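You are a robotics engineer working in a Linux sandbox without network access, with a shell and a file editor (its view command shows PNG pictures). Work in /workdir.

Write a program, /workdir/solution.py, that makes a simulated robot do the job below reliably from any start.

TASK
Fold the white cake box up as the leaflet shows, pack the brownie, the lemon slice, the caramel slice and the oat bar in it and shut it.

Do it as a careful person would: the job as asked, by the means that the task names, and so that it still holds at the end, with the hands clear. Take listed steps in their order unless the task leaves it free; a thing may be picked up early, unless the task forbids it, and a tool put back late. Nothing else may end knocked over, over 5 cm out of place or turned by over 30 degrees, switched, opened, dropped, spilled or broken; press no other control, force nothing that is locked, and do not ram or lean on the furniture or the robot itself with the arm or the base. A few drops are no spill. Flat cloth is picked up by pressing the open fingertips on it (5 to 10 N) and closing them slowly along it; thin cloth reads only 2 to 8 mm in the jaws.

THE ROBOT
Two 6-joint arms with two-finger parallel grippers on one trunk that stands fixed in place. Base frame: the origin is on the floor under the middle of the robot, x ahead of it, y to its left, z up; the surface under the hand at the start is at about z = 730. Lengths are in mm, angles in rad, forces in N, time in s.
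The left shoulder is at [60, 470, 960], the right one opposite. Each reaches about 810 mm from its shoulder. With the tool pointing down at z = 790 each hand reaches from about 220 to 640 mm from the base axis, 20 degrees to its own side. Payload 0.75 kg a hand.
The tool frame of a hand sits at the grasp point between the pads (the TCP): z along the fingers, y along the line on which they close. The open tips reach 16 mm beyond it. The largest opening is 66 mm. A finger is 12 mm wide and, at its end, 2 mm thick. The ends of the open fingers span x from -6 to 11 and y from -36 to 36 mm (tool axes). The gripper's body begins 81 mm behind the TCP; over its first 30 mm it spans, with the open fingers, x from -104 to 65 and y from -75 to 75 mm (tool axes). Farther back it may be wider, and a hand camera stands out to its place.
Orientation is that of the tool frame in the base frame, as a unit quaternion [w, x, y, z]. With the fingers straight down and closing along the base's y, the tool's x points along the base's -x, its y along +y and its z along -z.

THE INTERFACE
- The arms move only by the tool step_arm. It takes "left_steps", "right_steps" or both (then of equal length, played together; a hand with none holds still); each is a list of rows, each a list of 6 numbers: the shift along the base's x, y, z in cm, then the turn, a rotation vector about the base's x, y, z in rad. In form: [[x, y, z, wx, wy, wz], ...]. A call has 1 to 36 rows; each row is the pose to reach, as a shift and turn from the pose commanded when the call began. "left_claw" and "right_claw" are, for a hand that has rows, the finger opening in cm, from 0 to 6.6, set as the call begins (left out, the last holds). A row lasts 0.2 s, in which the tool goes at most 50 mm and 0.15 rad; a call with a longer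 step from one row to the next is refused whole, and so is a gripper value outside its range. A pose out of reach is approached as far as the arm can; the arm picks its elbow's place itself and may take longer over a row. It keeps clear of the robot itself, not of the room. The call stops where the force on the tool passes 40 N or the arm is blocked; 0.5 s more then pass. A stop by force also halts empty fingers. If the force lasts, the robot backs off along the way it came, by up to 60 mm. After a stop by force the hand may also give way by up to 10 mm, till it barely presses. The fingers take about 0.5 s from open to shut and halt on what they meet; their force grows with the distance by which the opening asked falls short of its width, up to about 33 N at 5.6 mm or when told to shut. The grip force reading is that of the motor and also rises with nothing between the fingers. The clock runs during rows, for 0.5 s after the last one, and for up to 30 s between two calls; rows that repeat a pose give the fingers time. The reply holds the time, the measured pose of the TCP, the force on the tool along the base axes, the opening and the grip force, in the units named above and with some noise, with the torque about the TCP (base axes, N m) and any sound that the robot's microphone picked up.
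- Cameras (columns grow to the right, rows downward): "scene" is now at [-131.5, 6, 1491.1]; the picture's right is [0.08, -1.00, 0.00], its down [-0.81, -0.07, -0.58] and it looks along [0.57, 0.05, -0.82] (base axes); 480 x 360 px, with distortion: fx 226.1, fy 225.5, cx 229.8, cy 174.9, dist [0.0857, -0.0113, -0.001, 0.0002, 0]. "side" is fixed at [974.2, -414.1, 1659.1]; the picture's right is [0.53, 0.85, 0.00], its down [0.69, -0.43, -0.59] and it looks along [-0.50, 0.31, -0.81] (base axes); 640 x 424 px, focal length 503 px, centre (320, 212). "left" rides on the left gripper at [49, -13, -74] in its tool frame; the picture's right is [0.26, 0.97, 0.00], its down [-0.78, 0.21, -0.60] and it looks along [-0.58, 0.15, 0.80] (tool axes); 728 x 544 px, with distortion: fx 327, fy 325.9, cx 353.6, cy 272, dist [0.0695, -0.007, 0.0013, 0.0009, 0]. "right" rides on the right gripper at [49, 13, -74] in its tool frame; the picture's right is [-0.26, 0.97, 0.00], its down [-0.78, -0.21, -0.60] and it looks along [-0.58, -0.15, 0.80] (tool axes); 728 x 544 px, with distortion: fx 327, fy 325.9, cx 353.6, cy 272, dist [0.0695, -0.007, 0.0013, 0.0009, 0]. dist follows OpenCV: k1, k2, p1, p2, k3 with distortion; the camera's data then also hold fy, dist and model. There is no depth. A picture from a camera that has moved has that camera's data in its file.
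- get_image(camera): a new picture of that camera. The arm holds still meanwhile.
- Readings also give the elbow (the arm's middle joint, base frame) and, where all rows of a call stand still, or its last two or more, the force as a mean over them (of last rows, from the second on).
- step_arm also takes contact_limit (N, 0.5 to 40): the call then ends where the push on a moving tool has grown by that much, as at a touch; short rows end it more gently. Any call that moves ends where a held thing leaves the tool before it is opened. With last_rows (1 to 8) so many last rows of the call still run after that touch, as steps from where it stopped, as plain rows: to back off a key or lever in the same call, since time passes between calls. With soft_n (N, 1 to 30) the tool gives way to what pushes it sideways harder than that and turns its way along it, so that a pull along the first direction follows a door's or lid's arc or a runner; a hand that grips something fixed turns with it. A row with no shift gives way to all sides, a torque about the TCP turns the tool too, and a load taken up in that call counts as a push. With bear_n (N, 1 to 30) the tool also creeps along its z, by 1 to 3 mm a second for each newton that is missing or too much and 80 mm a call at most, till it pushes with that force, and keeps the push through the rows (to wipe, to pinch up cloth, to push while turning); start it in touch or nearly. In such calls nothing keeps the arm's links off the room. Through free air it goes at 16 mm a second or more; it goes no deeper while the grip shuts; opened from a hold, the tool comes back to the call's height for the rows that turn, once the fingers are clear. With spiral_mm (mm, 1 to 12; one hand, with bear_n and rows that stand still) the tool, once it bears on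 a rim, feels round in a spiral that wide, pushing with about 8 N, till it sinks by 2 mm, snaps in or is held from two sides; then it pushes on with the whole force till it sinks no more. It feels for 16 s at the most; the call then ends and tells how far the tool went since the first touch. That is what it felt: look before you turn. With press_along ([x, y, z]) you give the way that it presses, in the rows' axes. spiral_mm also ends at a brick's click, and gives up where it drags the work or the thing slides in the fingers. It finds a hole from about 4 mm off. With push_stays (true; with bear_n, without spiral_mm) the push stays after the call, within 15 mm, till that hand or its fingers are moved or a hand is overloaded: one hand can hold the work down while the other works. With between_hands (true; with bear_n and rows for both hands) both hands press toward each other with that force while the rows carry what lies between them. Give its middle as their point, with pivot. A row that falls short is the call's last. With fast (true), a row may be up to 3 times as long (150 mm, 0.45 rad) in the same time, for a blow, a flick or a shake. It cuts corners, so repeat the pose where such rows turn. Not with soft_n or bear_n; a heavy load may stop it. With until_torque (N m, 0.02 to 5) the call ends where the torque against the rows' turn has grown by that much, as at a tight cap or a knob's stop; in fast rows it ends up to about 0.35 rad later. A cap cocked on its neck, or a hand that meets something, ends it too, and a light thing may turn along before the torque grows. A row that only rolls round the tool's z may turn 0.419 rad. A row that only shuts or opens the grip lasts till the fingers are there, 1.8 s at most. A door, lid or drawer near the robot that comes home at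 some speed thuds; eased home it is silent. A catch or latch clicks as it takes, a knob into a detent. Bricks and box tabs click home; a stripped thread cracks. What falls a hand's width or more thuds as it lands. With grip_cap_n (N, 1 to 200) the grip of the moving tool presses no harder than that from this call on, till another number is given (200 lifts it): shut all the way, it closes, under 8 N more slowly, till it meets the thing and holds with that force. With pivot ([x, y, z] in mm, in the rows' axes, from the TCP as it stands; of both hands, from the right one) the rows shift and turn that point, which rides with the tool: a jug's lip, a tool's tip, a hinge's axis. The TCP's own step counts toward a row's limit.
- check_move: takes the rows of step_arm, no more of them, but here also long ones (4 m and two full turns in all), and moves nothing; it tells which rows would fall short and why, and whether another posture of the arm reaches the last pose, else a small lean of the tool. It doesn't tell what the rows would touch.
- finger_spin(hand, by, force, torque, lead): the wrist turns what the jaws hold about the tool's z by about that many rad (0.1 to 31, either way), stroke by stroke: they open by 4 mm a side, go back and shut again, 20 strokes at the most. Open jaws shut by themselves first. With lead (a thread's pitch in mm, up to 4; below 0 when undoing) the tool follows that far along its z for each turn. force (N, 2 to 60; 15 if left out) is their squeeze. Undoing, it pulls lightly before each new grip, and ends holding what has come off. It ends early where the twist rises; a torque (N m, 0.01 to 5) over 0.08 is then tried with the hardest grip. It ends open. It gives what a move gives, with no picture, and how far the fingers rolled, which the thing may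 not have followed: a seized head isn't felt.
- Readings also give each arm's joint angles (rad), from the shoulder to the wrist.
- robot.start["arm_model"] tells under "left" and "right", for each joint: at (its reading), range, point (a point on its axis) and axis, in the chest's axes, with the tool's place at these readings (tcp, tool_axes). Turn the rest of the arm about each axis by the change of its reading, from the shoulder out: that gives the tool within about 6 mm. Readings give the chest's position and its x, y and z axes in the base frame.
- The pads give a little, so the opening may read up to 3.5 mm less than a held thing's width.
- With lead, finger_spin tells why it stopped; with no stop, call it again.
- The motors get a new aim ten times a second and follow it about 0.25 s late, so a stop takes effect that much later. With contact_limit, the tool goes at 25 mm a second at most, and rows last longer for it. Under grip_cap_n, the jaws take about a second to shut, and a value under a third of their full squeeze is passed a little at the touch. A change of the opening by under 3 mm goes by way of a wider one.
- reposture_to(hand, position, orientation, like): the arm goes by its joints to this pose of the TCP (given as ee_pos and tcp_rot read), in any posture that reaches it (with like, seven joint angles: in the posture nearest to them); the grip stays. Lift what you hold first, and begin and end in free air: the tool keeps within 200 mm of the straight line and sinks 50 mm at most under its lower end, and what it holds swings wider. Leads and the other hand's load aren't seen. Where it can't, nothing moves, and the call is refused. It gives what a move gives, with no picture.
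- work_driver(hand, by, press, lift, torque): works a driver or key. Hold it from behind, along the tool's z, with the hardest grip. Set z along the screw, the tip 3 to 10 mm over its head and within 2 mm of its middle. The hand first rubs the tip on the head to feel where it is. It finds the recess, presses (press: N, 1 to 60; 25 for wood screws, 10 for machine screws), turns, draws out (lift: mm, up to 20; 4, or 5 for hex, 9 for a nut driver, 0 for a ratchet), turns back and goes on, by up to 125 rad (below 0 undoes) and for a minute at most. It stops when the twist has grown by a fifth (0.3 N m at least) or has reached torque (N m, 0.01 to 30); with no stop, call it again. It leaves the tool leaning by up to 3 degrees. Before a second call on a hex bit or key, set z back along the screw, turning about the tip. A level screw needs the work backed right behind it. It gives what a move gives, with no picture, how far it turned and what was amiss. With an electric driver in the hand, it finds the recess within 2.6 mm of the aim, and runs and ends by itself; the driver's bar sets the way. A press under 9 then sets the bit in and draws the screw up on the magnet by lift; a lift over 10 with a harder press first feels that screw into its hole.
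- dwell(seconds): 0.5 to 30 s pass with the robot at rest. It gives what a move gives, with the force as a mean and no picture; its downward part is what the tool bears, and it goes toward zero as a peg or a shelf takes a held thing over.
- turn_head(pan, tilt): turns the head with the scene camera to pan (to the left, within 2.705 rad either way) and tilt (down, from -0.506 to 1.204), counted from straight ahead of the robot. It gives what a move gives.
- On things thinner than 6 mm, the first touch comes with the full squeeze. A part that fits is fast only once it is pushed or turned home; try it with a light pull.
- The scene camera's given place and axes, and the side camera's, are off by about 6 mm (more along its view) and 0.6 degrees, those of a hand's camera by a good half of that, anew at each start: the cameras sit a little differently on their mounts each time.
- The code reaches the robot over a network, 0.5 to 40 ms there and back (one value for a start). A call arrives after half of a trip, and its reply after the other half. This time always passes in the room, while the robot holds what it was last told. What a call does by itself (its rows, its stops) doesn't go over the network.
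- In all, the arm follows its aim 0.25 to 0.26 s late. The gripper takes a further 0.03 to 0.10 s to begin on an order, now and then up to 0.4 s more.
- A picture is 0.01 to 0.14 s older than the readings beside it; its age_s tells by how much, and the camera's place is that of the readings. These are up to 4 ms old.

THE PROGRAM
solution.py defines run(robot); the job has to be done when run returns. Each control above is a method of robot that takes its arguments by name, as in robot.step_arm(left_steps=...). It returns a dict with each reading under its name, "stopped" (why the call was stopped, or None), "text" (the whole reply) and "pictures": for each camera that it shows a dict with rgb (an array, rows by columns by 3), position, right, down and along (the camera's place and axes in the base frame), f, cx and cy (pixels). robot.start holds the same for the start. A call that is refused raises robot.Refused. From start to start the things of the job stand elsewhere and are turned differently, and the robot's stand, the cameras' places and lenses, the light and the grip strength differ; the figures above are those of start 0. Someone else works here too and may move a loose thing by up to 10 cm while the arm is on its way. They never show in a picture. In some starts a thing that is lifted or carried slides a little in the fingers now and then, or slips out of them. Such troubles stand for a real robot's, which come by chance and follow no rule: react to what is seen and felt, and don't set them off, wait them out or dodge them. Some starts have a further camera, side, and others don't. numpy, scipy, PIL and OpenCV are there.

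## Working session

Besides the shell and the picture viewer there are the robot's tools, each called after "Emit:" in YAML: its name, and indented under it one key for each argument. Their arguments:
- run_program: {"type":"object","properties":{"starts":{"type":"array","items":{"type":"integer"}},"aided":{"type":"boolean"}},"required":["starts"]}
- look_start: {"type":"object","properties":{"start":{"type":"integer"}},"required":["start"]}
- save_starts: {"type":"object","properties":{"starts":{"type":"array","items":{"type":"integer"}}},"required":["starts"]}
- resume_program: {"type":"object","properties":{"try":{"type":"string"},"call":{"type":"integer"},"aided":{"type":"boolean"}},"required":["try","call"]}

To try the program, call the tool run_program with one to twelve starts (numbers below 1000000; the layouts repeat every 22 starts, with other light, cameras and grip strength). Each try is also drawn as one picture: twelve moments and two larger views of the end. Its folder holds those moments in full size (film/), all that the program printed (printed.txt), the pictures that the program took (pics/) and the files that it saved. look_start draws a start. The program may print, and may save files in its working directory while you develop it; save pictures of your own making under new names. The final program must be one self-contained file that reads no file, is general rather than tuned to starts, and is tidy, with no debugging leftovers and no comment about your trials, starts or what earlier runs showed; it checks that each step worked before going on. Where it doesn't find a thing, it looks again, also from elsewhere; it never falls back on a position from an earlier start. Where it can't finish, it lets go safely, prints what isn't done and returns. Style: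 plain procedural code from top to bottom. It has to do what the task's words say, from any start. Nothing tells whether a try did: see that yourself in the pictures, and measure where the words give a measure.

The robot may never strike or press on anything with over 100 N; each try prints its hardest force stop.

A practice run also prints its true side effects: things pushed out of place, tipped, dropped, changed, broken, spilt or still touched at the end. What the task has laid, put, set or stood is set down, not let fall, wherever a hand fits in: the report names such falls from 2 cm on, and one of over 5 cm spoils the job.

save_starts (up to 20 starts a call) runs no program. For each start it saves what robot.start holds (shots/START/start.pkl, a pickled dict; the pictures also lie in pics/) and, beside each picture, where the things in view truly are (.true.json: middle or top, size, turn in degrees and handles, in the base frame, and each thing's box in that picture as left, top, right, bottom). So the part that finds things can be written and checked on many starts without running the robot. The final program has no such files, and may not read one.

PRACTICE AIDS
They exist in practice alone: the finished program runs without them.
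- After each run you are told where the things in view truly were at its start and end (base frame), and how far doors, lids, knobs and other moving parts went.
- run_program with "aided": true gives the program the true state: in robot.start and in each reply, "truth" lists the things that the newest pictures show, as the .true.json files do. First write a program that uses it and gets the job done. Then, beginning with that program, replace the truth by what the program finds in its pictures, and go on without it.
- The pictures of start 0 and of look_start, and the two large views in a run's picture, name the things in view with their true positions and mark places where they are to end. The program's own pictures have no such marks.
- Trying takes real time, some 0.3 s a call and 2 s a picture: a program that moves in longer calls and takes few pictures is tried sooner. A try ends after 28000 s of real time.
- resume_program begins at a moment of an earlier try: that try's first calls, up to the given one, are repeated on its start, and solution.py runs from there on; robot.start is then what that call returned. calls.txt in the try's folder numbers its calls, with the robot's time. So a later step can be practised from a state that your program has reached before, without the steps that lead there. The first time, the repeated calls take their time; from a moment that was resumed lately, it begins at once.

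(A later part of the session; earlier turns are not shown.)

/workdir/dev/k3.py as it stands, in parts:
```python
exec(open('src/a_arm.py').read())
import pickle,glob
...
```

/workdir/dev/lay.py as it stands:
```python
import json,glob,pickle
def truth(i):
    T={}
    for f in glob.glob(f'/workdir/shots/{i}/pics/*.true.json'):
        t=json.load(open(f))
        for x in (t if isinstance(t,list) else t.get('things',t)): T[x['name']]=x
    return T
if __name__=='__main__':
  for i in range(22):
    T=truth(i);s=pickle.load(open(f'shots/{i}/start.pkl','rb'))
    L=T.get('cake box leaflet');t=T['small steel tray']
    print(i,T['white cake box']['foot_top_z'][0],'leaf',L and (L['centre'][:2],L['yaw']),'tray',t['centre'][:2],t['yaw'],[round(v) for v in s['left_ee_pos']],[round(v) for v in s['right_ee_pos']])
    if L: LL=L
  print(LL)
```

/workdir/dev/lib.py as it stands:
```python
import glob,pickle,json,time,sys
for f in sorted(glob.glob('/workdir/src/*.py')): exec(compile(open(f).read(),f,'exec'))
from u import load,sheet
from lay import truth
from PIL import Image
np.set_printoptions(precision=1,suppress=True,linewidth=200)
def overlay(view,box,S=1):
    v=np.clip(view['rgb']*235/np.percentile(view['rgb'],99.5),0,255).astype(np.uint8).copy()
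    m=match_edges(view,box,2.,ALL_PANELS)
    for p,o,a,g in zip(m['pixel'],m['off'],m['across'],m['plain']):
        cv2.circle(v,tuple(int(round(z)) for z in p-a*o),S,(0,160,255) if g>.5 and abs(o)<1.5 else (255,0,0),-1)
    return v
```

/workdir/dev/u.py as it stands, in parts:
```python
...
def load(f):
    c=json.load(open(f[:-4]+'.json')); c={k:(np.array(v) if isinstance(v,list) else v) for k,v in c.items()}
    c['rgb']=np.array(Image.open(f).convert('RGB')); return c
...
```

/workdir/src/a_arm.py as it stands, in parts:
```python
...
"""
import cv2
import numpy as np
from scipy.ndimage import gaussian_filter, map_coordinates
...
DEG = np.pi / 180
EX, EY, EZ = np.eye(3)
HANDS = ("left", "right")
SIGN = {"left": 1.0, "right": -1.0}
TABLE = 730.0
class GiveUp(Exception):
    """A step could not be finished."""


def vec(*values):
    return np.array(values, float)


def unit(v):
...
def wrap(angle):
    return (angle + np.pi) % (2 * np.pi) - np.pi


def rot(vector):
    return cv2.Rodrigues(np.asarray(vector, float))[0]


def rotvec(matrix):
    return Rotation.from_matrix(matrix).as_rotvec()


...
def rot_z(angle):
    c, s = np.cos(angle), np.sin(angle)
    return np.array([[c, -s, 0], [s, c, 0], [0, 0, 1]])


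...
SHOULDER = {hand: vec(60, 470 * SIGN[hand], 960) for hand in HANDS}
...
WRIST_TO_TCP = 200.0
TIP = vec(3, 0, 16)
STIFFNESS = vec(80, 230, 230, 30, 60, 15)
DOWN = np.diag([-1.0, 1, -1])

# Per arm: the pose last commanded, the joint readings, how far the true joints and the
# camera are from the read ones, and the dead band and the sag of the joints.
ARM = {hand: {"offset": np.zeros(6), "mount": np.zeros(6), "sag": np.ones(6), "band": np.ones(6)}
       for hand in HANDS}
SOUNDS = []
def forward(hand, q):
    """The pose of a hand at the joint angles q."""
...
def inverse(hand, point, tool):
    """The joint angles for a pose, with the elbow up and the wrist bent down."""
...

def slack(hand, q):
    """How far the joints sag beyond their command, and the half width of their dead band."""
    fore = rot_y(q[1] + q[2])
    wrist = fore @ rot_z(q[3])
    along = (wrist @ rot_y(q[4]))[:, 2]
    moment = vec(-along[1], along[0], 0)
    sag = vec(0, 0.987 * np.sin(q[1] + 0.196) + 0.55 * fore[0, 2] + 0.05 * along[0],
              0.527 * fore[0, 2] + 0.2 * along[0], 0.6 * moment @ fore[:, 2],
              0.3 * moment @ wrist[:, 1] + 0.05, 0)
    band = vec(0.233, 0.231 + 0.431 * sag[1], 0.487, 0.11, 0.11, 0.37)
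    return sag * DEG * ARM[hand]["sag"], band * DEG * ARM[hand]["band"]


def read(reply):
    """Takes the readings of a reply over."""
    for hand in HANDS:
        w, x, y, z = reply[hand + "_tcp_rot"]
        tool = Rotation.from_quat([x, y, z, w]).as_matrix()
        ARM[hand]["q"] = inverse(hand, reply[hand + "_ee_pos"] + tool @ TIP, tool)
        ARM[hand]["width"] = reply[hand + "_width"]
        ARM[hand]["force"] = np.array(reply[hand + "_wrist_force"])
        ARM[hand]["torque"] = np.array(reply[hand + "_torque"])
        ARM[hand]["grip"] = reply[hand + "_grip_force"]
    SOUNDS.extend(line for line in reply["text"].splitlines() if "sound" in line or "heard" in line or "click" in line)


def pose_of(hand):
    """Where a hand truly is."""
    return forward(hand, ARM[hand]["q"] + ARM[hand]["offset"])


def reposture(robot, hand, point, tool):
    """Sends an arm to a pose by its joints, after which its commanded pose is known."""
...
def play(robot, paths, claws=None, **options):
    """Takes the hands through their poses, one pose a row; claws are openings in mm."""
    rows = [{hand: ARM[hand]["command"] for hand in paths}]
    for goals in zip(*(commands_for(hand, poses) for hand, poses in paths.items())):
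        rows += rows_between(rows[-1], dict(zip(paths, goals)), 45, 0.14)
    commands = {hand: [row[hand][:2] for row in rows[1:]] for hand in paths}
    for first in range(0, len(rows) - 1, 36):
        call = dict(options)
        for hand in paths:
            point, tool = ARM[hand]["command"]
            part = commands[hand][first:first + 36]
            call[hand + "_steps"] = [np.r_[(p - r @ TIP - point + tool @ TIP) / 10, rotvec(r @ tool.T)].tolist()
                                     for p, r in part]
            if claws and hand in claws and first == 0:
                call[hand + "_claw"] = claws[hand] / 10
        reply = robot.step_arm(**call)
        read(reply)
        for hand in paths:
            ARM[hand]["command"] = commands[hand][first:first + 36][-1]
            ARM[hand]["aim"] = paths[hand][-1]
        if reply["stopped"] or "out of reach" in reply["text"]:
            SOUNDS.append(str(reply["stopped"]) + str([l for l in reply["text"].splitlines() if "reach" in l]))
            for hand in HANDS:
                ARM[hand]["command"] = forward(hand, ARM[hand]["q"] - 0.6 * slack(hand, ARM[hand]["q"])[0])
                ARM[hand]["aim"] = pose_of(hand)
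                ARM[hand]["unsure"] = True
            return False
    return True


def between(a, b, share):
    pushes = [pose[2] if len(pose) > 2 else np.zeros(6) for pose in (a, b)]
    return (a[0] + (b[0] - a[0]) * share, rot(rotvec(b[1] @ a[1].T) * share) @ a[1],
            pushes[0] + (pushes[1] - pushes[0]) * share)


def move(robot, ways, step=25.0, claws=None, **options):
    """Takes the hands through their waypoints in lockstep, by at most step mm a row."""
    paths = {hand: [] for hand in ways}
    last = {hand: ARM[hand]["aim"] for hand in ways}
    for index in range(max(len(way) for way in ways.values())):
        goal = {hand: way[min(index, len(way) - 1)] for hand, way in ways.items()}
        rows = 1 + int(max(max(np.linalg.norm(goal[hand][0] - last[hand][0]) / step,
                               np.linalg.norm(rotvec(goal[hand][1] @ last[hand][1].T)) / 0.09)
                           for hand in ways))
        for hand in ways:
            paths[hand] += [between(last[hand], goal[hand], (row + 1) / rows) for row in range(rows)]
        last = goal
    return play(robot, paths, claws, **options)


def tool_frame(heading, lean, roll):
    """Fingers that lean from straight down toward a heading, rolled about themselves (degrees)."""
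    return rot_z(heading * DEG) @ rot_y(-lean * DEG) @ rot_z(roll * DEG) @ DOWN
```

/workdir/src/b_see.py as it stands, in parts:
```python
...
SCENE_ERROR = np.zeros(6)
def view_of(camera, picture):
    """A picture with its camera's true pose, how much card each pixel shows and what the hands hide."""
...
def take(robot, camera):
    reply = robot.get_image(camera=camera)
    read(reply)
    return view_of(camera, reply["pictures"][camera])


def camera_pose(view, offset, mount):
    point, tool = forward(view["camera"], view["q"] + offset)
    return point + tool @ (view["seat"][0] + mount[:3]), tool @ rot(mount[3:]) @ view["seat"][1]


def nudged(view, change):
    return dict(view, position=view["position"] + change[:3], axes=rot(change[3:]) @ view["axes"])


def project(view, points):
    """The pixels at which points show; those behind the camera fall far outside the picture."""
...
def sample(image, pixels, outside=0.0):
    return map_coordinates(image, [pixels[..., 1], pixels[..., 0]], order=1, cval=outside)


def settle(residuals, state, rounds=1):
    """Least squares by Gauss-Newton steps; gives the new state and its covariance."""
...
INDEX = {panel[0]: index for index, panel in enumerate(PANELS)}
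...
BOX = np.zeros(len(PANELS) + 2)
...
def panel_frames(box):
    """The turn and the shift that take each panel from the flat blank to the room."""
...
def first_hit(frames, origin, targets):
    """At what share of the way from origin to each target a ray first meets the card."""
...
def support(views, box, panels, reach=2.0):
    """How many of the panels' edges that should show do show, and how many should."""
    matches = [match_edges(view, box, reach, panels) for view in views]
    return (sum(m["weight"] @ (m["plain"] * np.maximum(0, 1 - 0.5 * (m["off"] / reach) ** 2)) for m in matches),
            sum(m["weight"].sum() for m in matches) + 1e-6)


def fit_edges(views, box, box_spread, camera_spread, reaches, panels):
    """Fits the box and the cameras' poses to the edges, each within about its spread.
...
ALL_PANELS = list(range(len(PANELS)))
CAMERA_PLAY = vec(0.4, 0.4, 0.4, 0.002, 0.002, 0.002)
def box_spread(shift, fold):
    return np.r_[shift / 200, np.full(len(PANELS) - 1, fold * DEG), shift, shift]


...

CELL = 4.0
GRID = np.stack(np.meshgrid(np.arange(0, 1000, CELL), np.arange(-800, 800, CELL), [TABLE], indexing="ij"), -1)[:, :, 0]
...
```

View /workdir/pics/a.png

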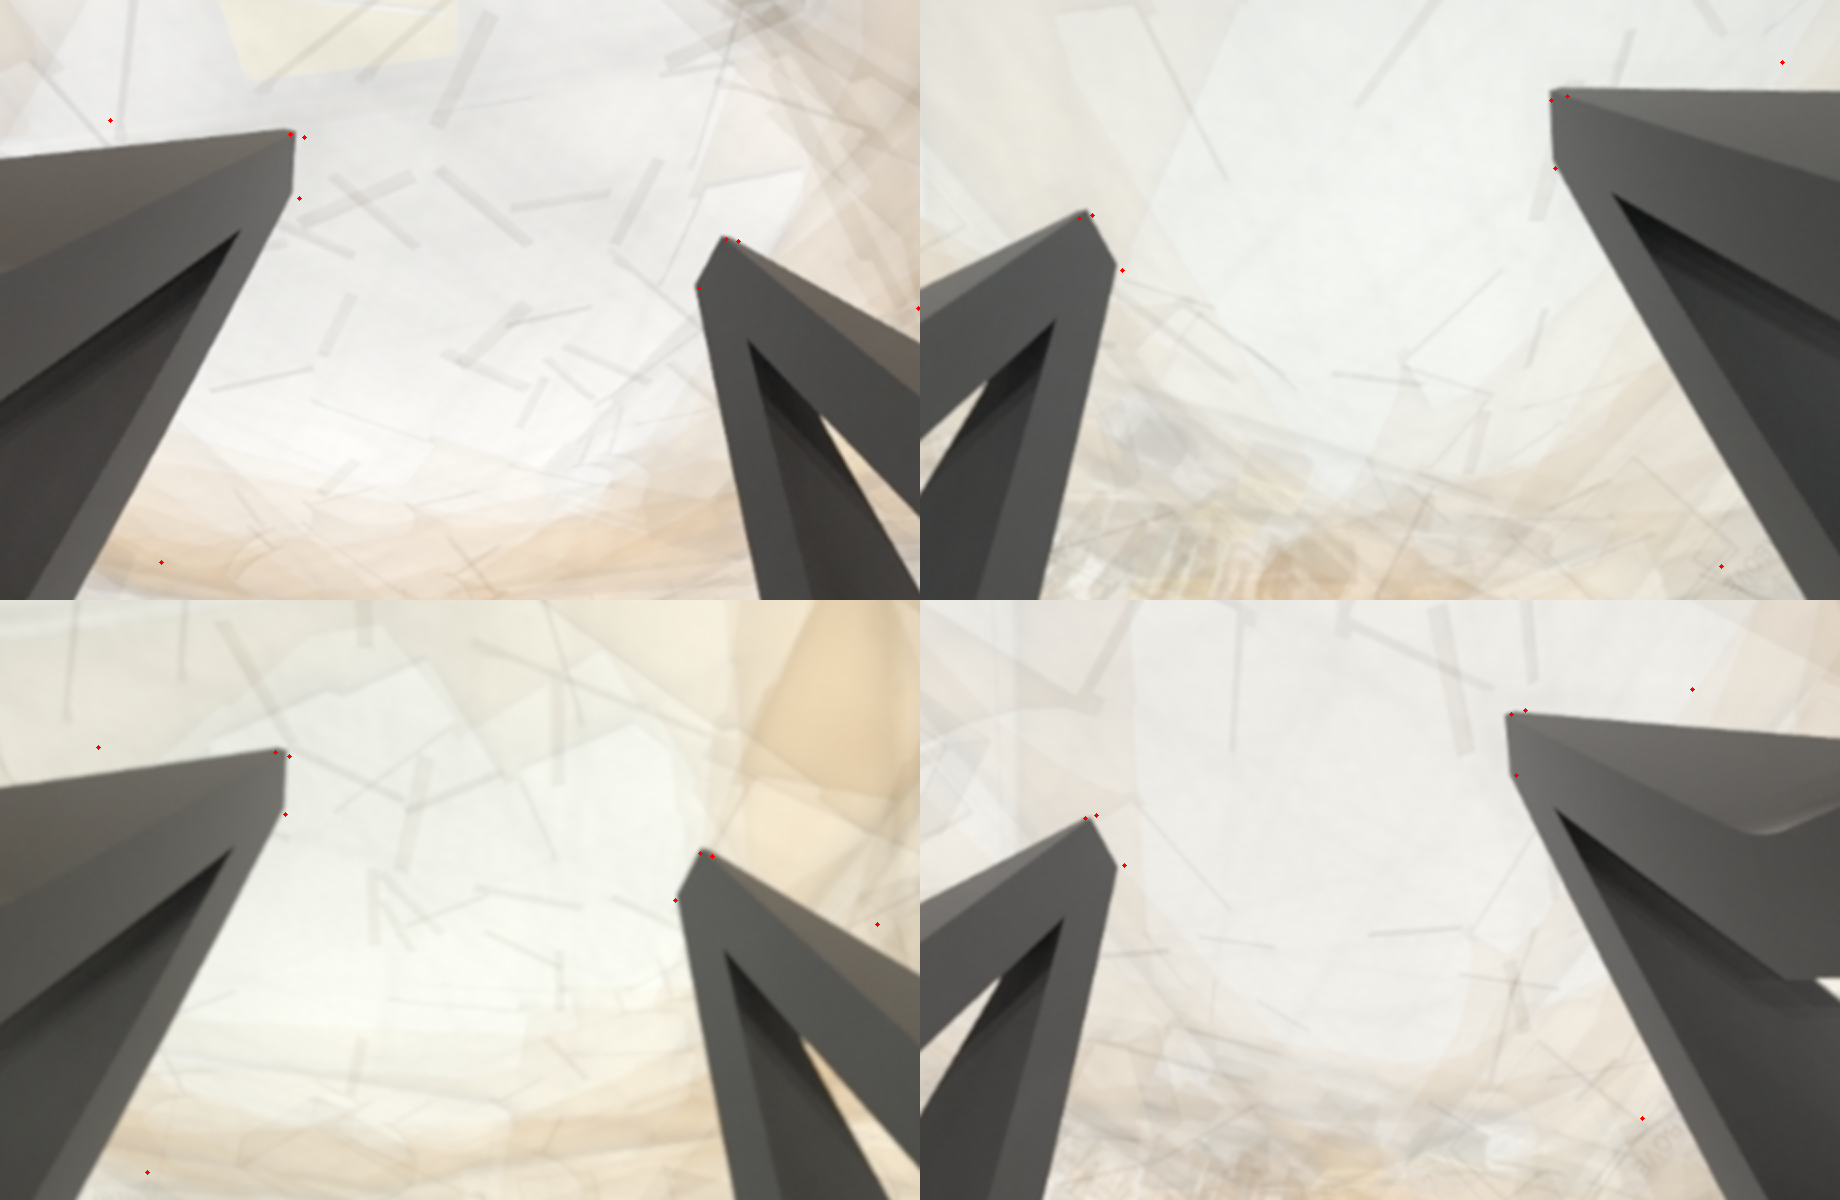

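```bash
cd /workdir && cat > dev/t4.py <<'EOF'
from lib import *
from scipy.optimize import least_squares
data=[]
for run in('005_start11','005_start13'):
    L=pickle.load(open(f'runs/{run}/cal.pkl','rb'));C=pickle.load(open(f'dev/{run}.pkl','rb'))
    for hand in HANDS:
        V=[]
        for h,p,R,r,c in L:
            if h==hand: read(r);V.append(view_of(h,c))
        print(ARM[hand]['width'],V[0]['focal'],V[0]['centre'])
        data.append((V[0],np.mean([x['rgb'][...,0] for x in V[:10]],0),C[hand][1]))
def lines(g):
    xb,xf,a,b,c,y0=g
    E=np.array([[(xb-a*30,y0,-30),(xb,y0,0)],[(xb,y0,0),(xf,y0,0)],[(xf,y0+1,0),(xf+b*20,y0+1+c*20,-20)]])
    E=np.r_[E,E[:,::-1]*[1,-1,1]];t=np.linspace(.2,.8,5)[:,None,None]
    return (E[:,0]*(1-t)+E[:,1]*t).reshape(-1,3),np.tile(E[:,1]-E[:,0],(5,1))
def pr(v,m,P): return project(dict(v,position=v['seat'][0]+m[:3],axes=rot(m[3:])@v['seat'][1]),P)
z=np.r_[-5,5,.2,.25,.4,33,np.zeros(24)];sg=vec(.8,.8,.8,.002,.002,.002)
for it in range(4):
    T=[]
    P,D=lines(z[:6])
    for i,(v,im,m) in enumerate(data):
        m=m+z[6+6*i:12+6*i]*sg;u=pr(v,m,P);d=pr(v,m,P+D*.01)-u;n=d[:,::-1]*[1,-1]/np.linalg.norm(d,axis=1)[:,None]
        s=np.arange(-15,15,.1);p=sample(im,u[:,None]+n[:,None]*s[:,None]);g=abs(p[:,30:]-p[:,:-30]);T.append((u+n*s[15+g.argmax(1)][:,None],n))
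    f=lambda z:np.concatenate([z[6:]]+[np.sum((pr(v,m+z[6+6*i:12+6*i]*sg,lines(z[:6])[0])-T[i][0])*T[i][1],1)/.7 for i,(v,im,m) in enumerate(data)])
    z=least_squares(f,z,loss='soft_l1').x
print(z[:6].round(3).tolist(),z[6:].reshape(4,6)*sg,f(z)[24:].std()*.7,(p[:,-1]-p[:,0])[:6])
EOF
python3 dev/t4.py
```

```text
66.2 [327.  325.9] [353.6 272. ]
66.1 [327.  325.9] [353.6 272. ]
65.9 [327.  325.9] [353.6 272. ]
66.0 [327.  325.9] [353.6 272. ]
[-4.15, 5.896, 0.178, 0.256, 0.269, 33.003] [[ 0.1  1.6 -0.1  0.   0.  -0. ]
 [-0.4 -0.7 -0.1 -0.  -0.   0. ]
 [-0.3  0.6 -0.   0.   0.  -0. ]
 [ 0.6 -0.1 -0.1 -0.   0.   0. ]] 0.580774921163568 [77.9 69.3 63.1 72.6 76.3 78.7]
```

```bash
cd /workdir && cp src/a_arm.py dev/a_old.py && python3 - <<'EOF'
import re
s=open('src/a_arm.py').read()
s=s.replace('''    """A step could not be finished."""

''','''    """A step could not be finished."""


class Stopped(Exception):
    """The robot cut a move short."""

''')
s=s.replace("TIP = vec(3, 0, 16)","TIP = vec(4, 0, 16)")
s=s.replace("import cv2\n","import itertools\n\nimport cv2\n")
s=s.replace('''# Per arm: the pose last commanded, the joint readings, how far the true joints and the
# camera are from the read ones, and the dead band and the sag of the joints.
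ARM = {hand: {"offset": np.zeros(6), "mount": np.zeros(6), "sag": np.ones(6), "band": np.ones(6)}
       for hand in HANDS}''','''# Corners of the hand, from the fingertips in the tool's axes.
HAND_CORNERS = np.array([(x, way * y, z) for way in (1, -1) for x, y, z in (
    (0, 36, 0), (0, 75, -97), (62, 40, -77), (-108, 25, -97), (-108, 25, -150), (0, 50, -250))], float)

# Per arm: its readings, the pose last aimed at and the one commanded for it, and how far the
# true joints (offset) and the camera (mount) are from the read ones.
ARM = {hand: {"offset": np.zeros(6), "mount": np.zeros(6)} for hand in HANDS}''')
s=s.replace('return sag * DEG * ARM[hand]["sag"], band * DEG * ARM[hand]["band"]','return sag * DEG, band * DEG')
s=s.replace("def slack(hand, q)","def slack(q)").replace("slack(hand, ","slack(")
s=s.replace('''    SOUNDS.extend(line for line in reply["text"].splitlines() if "sound" in line or "heard" in line or "click" in line)''','''    SOUNDS.extend(line for line in reply["text"].splitlines() if "heard" in line)''')
a=s.index('        if reply["stopped"] or');b=s.index('def between(')
s=s[:a]+'''        if reply["stopped"] or "out of reach" in reply["text"]:
            for hand in HANDS:
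                ARM[hand]["command"] = forward(hand, ARM[hand]["q"] - 0.6 * slack(ARM[hand]["q"])[0])
                ARM[hand]["aim"] = pose_of(hand)
                ARM[hand]["unsure"] = True
            raise Stopped(reply["stopped"] or "out of reach")


'''+s[b:]
s=s.replace("    return play(robot, paths, claws, **options)","    play(robot, paths, claws, **options)")
s+='''def stretch(hand, point, tool):
    """How far the wrist is from the shoulder at a pose."""
    return np.linalg.norm(point - tool @ (TIP + EZ * WRIST_TO_TCP) - SHOULDER[hand])


def parked(hand):
    """A pose that leaves the scene camera's view of the table free."""
    return vec(380, 400 * SIGN[hand], TABLE + 240), DOWN


'''
open('src/a_arm.py','w').write(s)

s=open('src/b_see.py').read()
a=s.index('CELL = 4.0')
s=s[:a]+'''# The table as a grid of cells, and a patch of such cells round the origin.
CELL = 4.0
GRID = np.dstack(np.meshgrid(np.arange(0, 1000, CELL), np.arange(-800, 800, CELL), TABLE, indexing="ij"))
PATCH = np.dstack(np.meshgrid(np.arange(-95, 96) * CELL, np.arange(-95, 96) * CELL, 0, indexing="ij"))


def seek_shape(view, shapes):
    """Where one of these patches best matches something pale with wood round it: how well, which, and where."""
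    pixels = project(view, GRID)
    table = np.float32((2 * sample(view["grey"], pixels) - 1) * (sample(view["hidden"], pixels, 1) == 0))
    found = []
    for index, shape in enumerate(np.float32(shapes)):
        pattern = 2.2 * shape - cv2.erode(shape, np.ones((9, 9))) - cv2.dilate(shape, np.ones((9, 9)))
        pattern /= np.where(pattern > 0, pattern[pattern > 0].sum(), -pattern[pattern < 0].sum())
        scores = cv2.filter2D(table, -1, pattern / 2, borderType=cv2.BORDER_CONSTANT)
        found.append((scores.max(), index, GRID.reshape(-1, 3)[scores.argmax(), :2]))
    return max(found)


def covered(view, box, cells):
    """Which of these cells the box hides from the camera."""
    return np.isfinite(first_hit(panel_frames(box), view["position"], cells.reshape(-1, 3))).reshape(cells.shape[:2])


def find_box(view, box, turns):
    """Seeks the box all over the table, at each of these turns; None if it doesn't show."""
    score, index, place = seek_shape(view, [covered(view, np.r_[turn, box[1:]], PATCH + vec(*box[-2:], TABLE))
                                            for turn in turns])
    guess = np.r_[turns[index], box[1:-2], place]
    guess = fit_edges([view], guess, box_spread(10, 0), CAMERA_PLAY * 0, (4, 3, 2), ALL_PANELS)[0]
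    return guess if score > 0.3 and np.divide(*support([view], guess, ALL_PANELS)) > 0.5 else None


def find_tray(view):
    """The corners of the tray, known by its pale floor round a row of four cakes; None if it doesn't show."""
    turns = np.arange(0, 180, 4) * DEG
    shapes = []
    for turn in turns:
        along, across, _ = np.moveaxis(abs(PATCH @ rot_z(turn)), 2, 0)
        shapes.append((along < 150) & (across < 62) & ((across > 30) | (abs(along % 72 - 36) > 18)))
    score, index, place = seek_shape(view, shapes)
    corners = np.array([(150, 62, 0), (-150, 62, 0), (-150, -62, 0), (150, -62, 0)]) @ rot_z(-turns[index])
    return corners[:, :2] + place if score > 0.35 else None


def free_depth(view, box, tray):
    """How far ahead the table is free, in front of the robot and to its right."""
    pixels = project(view, GRID)
    known = cv2.fillPoly(np.uint8(covered(view, box, GRID)), [np.int32((tray - GRID[0, 0, :2])[:, ::-1] / CELL)], 1)
    taken = np.uint8((sample(view["grey"], pixels, 1) > 0.5) & (cv2.dilate(known, np.ones((9, 9))) == 0))
    taken = cv2.morphologyEx(taken, cv2.MORPH_OPEN, np.ones((5, 5))) > 0
    x, y = GRID[..., 0], GRID[..., 1]
    return x[taken & (x > 480) & (y > -480) & (y < 120)].min(initial=900)


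'''
open('src/b_see.py','w').write(s)
EOF
cat > src/c_cal.py <<'EOF'
# ---------------------------------------------------------------- calibration

# The corners of the tray and how far ahead the table is free.
ROOM = {}
JOINT_SPREAD = vec(0.02, 0.02, 0.02, 0.05, 0.05, 0.05)
MOUNT_SPREAD = vec(4, 4, 4, 0.006, 0.006, 0.006)

# The outline of the open fingers' ends as a hand's camera sees it, in the tool's axes.
FINGER_EDGES = np.array([[(-10.5, 33, -30), (-5.1, 33, 0)], [(-5.1, 33, 0), (4.9, 33, 0)],
                         [(4.9, 34, 0), (10, 39.4, -20)]])
FINGER_EDGES = np.r_[FINGER_EDGES, FINGER_EDGES[:, ::-1] * vec(1, -1, 1)]


def finger_pixels(view, mount, onward=0.0):
    shares = vec(0.3, 0.5, 0.7)[:, None, None] + onward
    points = (FINGER_EDGES[:, 0] * (1 - shares) + FINGER_EDGES[:, 1] * shares).reshape(-1, 3)
    return project(nudged(dict(view, position=view["seat"][0], axes=view["seat"][1]), mount), points)


def finger_outline(views):
    """The pixels of the fingers' outline in the mean of a hand's views, and the weighted way across it at each."""
    mean = np.mean([view["rgb"][..., 0] for view in views], axis=0)
    state = np.zeros(6)
    for reach in (40, 25, 15, 8, 4):
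        pixels = finger_pixels(views[0], state * MOUNT_SPREAD)
        along = finger_pixels(views[0], state * MOUNT_SPREAD, 0.01) - pixels
        across = along[:, ::-1] * vec(1, -1) / np.linalg.norm(along, axis=1, keepdims=True)
        steps = np.arange(-reach, reach, 0.1)
        light = sample(mean, pixels[:, None] + across[:, None] * steps[:, None])
        off = steps[15 + np.argmax(light[:, 30:] - light[:, :-30], axis=1), None]
        pixels, across = pixels + across * off, across / np.sqrt(1 + (3 * off / reach) ** 2)
        state = settle(lambda values: np.r_[values, np.sum(
            (finger_pixels(views[0], values * MOUNT_SPREAD) - pixels) * across, axis=1)], state, 2)[0]
    return views[0], pixels, across


def sighting(view, reaches):
    """The view with its camera's pose in the box's frame, as the flat blank shows it; None if it doesn't."""
    position, axes = camera_pose(view, ARM[view["camera"]]["offset"], ARM[view["camera"]]["mount"])
    seen = dict(view, position=position, axes=axes)
    seen = nudged(seen, fit_edges([seen], BOX, BOX * 0, CAMERA_PLAY * reaches[0] * 0.6, reaches, ALL_PANELS)[2][0])
    shown, due = support([seen], BOX, ALL_PANELS)
    if shown < max(0.72 * due, 60):
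        return None
    turn = rot_z(-BOX[0])
    return dict(view, in_box=(turn @ (seen["position"] - vec(*BOX[-2:], 0)), turn @ seen["axes"]))


def solve_errors(sightings, fingers):
    """Sets the errors of the joints and camera mounts and the box's pose so that they explain the sightings.

    Gives by how much each sighting still misses, as a multiple of what is usual.
    """
    spread = np.r_[JOINT_SPREAD, MOUNT_SPREAD, JOINT_SPREAD, MOUNT_SPREAD, 0.02, 15, 15]

    def misses(state):
        values = state * spread
        errors = dict(zip(HANDS, values[:24].reshape(2, 2, 6)))
        turn, origin = rot_z(BOX[0] + values[24]), vec(*(BOX[-2:] + values[25:]), 0)
        rows = []
        for seen in sightings:
            position, axes = camera_pose(seen, *errors[seen["camera"]])
            rows.append(np.r_[position - origin - turn @ seen["in_box"][0],
                              rotvec(axes @ (turn @ seen["in_box"][1]).T)] / (1.5 * CAMERA_PLAY))
        for view, pixels, across in fingers:
            rows.extend(np.sum((finger_pixels(view, errors[view["camera"]][1]) - pixels) * across, axis=1).reshape(-1, 6))
        return np.array(rows)

    state, weights = np.zeros(len(spread)), 1
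    for _ in range(5):
        state = settle(lambda values: np.r_[values, (weights * misses(values)).ravel()], state)[0]
        squares = np.mean(misses(state) ** 2, axis=1)
        weights = 1 / np.sqrt(1 + squares[:, None] / 4)
    values = state * spread
    for hand, (offset, mount) in zip(HANDS, values[:24].reshape(2, 2, 6)):
        ARM[hand]["offset"], ARM[hand]["mount"] = offset, mount
    BOX[[0, -2, -1]] += values[24:]
    return np.sqrt(squares[:len(sightings)])


def viewpoints(hand, count):
    """Safe poses, as unlike each other as can be, from which a hand's camera sees the blank."""
    target = vec(*BOX[-2:], TABLE) + rot_z(BOX[0]) @ vec(0, 100 * SIGN[hand] - 30, 0)
    target[0] = max(target[0], 340)
    bearing = np.arctan2(*(target - SHOULDER[hand])[1::-1]) / DEG
    poses, joints = [parked(hand)], [inverse(hand, *parked(hand))]
    for swing, lean, roll, distance in itertools.product((-60, -30, 0, 30, 60), (0, 20, 35, 50),
                                                         range(-120, 121, 30), (180, 240, 300)):
        tool = tool_frame(bearing + swing, lean, roll)
        sight = tool @ vec(-0.5, 0, 0.87)
        point = target - sight * distance - tool @ vec(45, 0, -90)
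        corners, q = point + HAND_CORNERS @ tool.T, inverse(hand, point, tool)
        if (sight[2] < -0.6 and 250 < stretch(hand, point, tool) < 570 and 0.5 < q[4] < 2.0 and abs(q[5]) < 2.3
                and np.all(corners > (200, -520, TABLE + 80)) and np.all(corners[:, 0] < ROOM["depth"] - 30)):
            poses.append((point, tool))
            joints.append(q)
    joints = np.array(joints) * vec(3, 3, 3, 1.5, 1.5, 1)
    apart = np.linalg.norm(joints[:, None] - joints, axis=2)
    chosen, tour = [0], [0]
    for _ in range(count):
        chosen.append(apart[chosen[1:] or chosen].min(axis=0).argmax())
    while set(chosen) - set(tour):
        tour.append(min(set(chosen) - set(tour), key=lambda index: apart[tour[-1], index]))
    return [poses[index] for index in tour[1:]]


def survey(robot):
    """Finds the blank, the tray and the free table with the scene camera; gives the view."""
    for pan, tilt in ((0.05, 0.9), (0.3, 0.8), (-0.25, 1.0)):
        read(robot.turn_head(pan=pan, tilt=tilt))
        view = take(robot, "scene")
        box = find_box(view, np.r_[BOX[:-2], 400, -100], np.arange(-90, 91, 5) * DEG)
        tray = find_tray(view)
        if box is not None and tray is not None:
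            BOX[:] = box
            ROOM.update(tray=tray, depth=free_depth(view, box, tray))
            return view
    raise GiveUp("the blank or the tray of cakes is not to be seen")


def calibrate(robot):
    """Measures the errors of the arms and cameras against the flat blank."""
    for _ in range(3):
        survey(robot)
        before, views, fingers = BOX.copy(), [], []
        for hand in HANDS:
            for pose in viewpoints(hand, 9):
                move(robot, {hand: [pose] * 3}, 35, claws={hand: 66})
                views.append(take(robot, hand))
            move(robot, {hand: [parked(hand)]}, 35)
            fingers.append(finger_outline([view for view in views if view["camera"] == hand]))
        scene = survey(robot)
        if np.linalg.norm(BOX[-2:] - before[-2:]) > 4 or abs(BOX[0] - before[0]) > DEG:
            continue
        for reaches in ((36, 26, 16, 10, 6, 4, 3), (12, 7, 4, 3)):
            sightings = [seen for seen in (sighting(view, reaches) for view in views) if seen]
            misses = solve_errors(sightings, fingers)
        good = [seen["camera"] for seen, miss in zip(sightings, misses) if miss < 2.5]
        for hand in HANDS:
            ARM[hand]["aim"] = pose_of(hand)
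        if min(good.count(hand) for hand in HANDS) >= 5:
            change = fit_edges([scene], BOX, BOX * 0, 2 * MOUNT_SPREAD, (10, 6, 3, 2), ALL_PANELS)[2][0]
            SCENE_ERROR[:] += change
            survey(robot)
            return
    raise GiveUp("the hands' cameras don't agree on where the blank lies")


EOF
cat > dev/dbg.py <<'EOF'
import pickle,time
np.set_printoptions(precision=1,suppress=True,linewidth=200)
LOG=[];TR={};REC=[];NC=[0]
def log(*a):
    LOG.append(f'{NC[0]}: '+' '.join(str(x) for x in a)); open('log.txt','w').write('\n'.join(LOG)+'\n')
TN={'front':'front wall','top':'wall top','inner':'inner wall','back':'back wall','lid':'lid','flap':'lid flap'}
for a,b in(('near','right'),('far','left')): TN.update({a+' wall':b+' side',a+' front ear':b+' front ear',a+' back ear':b+' back ear',a+' wing':b+' lid wing'})
SHORT='th F T I B L Fl Sn Efn Ebn Wn Sf Eff Ebf Wf x y'.split()
def true_box(T):
    b=np.full(len(BOX),np.nan)
    for k,n in TN.items():
        if 'white cake box '+n in T: b[INDEX[k]]=T['white cake box '+n]['now']*DEG
    t=T.get('white cake box')
    if t: b[0]=wrap((t['yaw']+180)*DEG);b[-2:]=t['centre'][:2]
    return b
def state(): return dict(ARM={h:dict(ARM[h]) for h in HANDS},BOX=BOX.copy(),SCENE_ERROR=SCENE_ERROR.copy(),ROOM=dict(ROOM))
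class Spy:
    def __init__(s,r): s.r=r;s.start=r.start;s.Refused=r.Refused
    def __getattr__(s,n):
        def f(**k):
            NC[0]+=1
            try: r=getattr(s.r,n)(**k)
            except s.Refused as e: log('REFUSED',n,str(e)[:200]);raise
            if r.get('stopped'): log('STOP',r['stopped'][:150])
            for l in r['text'].splitlines():
                if 'heard' in l or 'reach' in l: log(l[:200])
            if n=='get_image':
                TR.clear();TR.update({t['name']:t for t in r.get('truth',[])})
                read(r);REC.append(dict(state(),n=NC[0],cam=k['camera'],truth=dict(TR),pic={a:b for a,b in r['pictures'][k['camera']].items() if a!='rgb'}));pickle.dump(REC,open('rec.pkl','wb'))
            return r
        return f
EOF
cat > dev/c1.py <<'EOF'
def run(robot):
    robot=Spy(robot);read(robot.start);t=time.time()
    for h in HANDS: reposture(robot,h,*parked(h))
    global solve_errors
    se=solve_errors
    def solve_errors(*a): m=se(*a);log('miss',m);return m
    calibrate(robot);T=dict(TR)
    log(BOX[0]/DEG,BOX[-2:],true_box(T)[0]/DEG,true_box(T)[-2:],ROOM['tray'].mean(0),T['small steel tray']['centre'],ROOM['depth'],time.time()-t)
    for h in HANDS: log(ARM[h]['offset']/DEG,ARM[h]['mount'][:3])
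    for n in('brownie','lemon slice','caramel slice','oat bar'):
        p=vec(*T[n]['centre'])+EZ*90;d=p-SHOULDER['left'];lean=np.arcsin(np.clip((np.hypot(*d[:2])-550)/216,0,.7))/DEG
        R=tool_frame(np.arctan2(d[1],d[0])/DEG,lean,-60 if lean<25 else 0);p=p-EZ*90-R[:,2]*90
        move(robot,{'left':[(p,R)]*3});take(robot,'left')
EOF
cat > b.sh <<'EOF'
cd /workdir; cat src/*.py dev/dbg.py "$@" > solution.py && python3 -m py_compile solution.py
EOF
./b.sh dev/c1.py; cat > dev/t1.py <<'EOF'
from lib import *
for i in range(22):
    s=pickle.load(open(f'shots/{i}/start.pkl','rb'));read(s);T=truth(i)
    v=view_of('scene',s['pictures']['scene']);t=find_tray(v)
    BOX[0]=(T['white cake box']['yaw']+180)*DEG;BOX[-2:]=T['white cake box']['centre'][:2];ROOM['depth']=575
    print(i,t is not None and t.mean(0)-T.get('small steel tray',{'centre':[0,0]})['centre'][:2],[len(viewpoints(h,200)) for h in HANDS])
EOF
python3 dev/t1.py
```

```text
0 [11. 11.] [38, 79]
1 [476. 280.] [89, 99]
2 [396. 192.] [72, 60]
3 [620. 300.] [87, 56]
4 False [62, 91]
5 [ 4. 16.] [76, 58]
6 [532. 264.] [50, 40]
7 [-2.  1.] [79, 87]
8 [10. -3.] [78, 83]
9 [ 3. -1.] [90, 100]
10 [-13.  -9.] [43, 78]
11 [10. 13.] [90, 91]
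12 [20.  2.] [77, 96]
13 [384. 244.] [93, 114]
14 [8. 2.] [72, 63]
15 [19.  7.] [95, 66]
16 [580. 212.] [80, 58]
17 [11.  3.] [19, 68]
18 [10.  5.] [40, 69]
19 [ 6. -2.] [73, 103]
20 [ 3. 11.] [86, 80]
21 [ -5. -10.] [49, 91]
```

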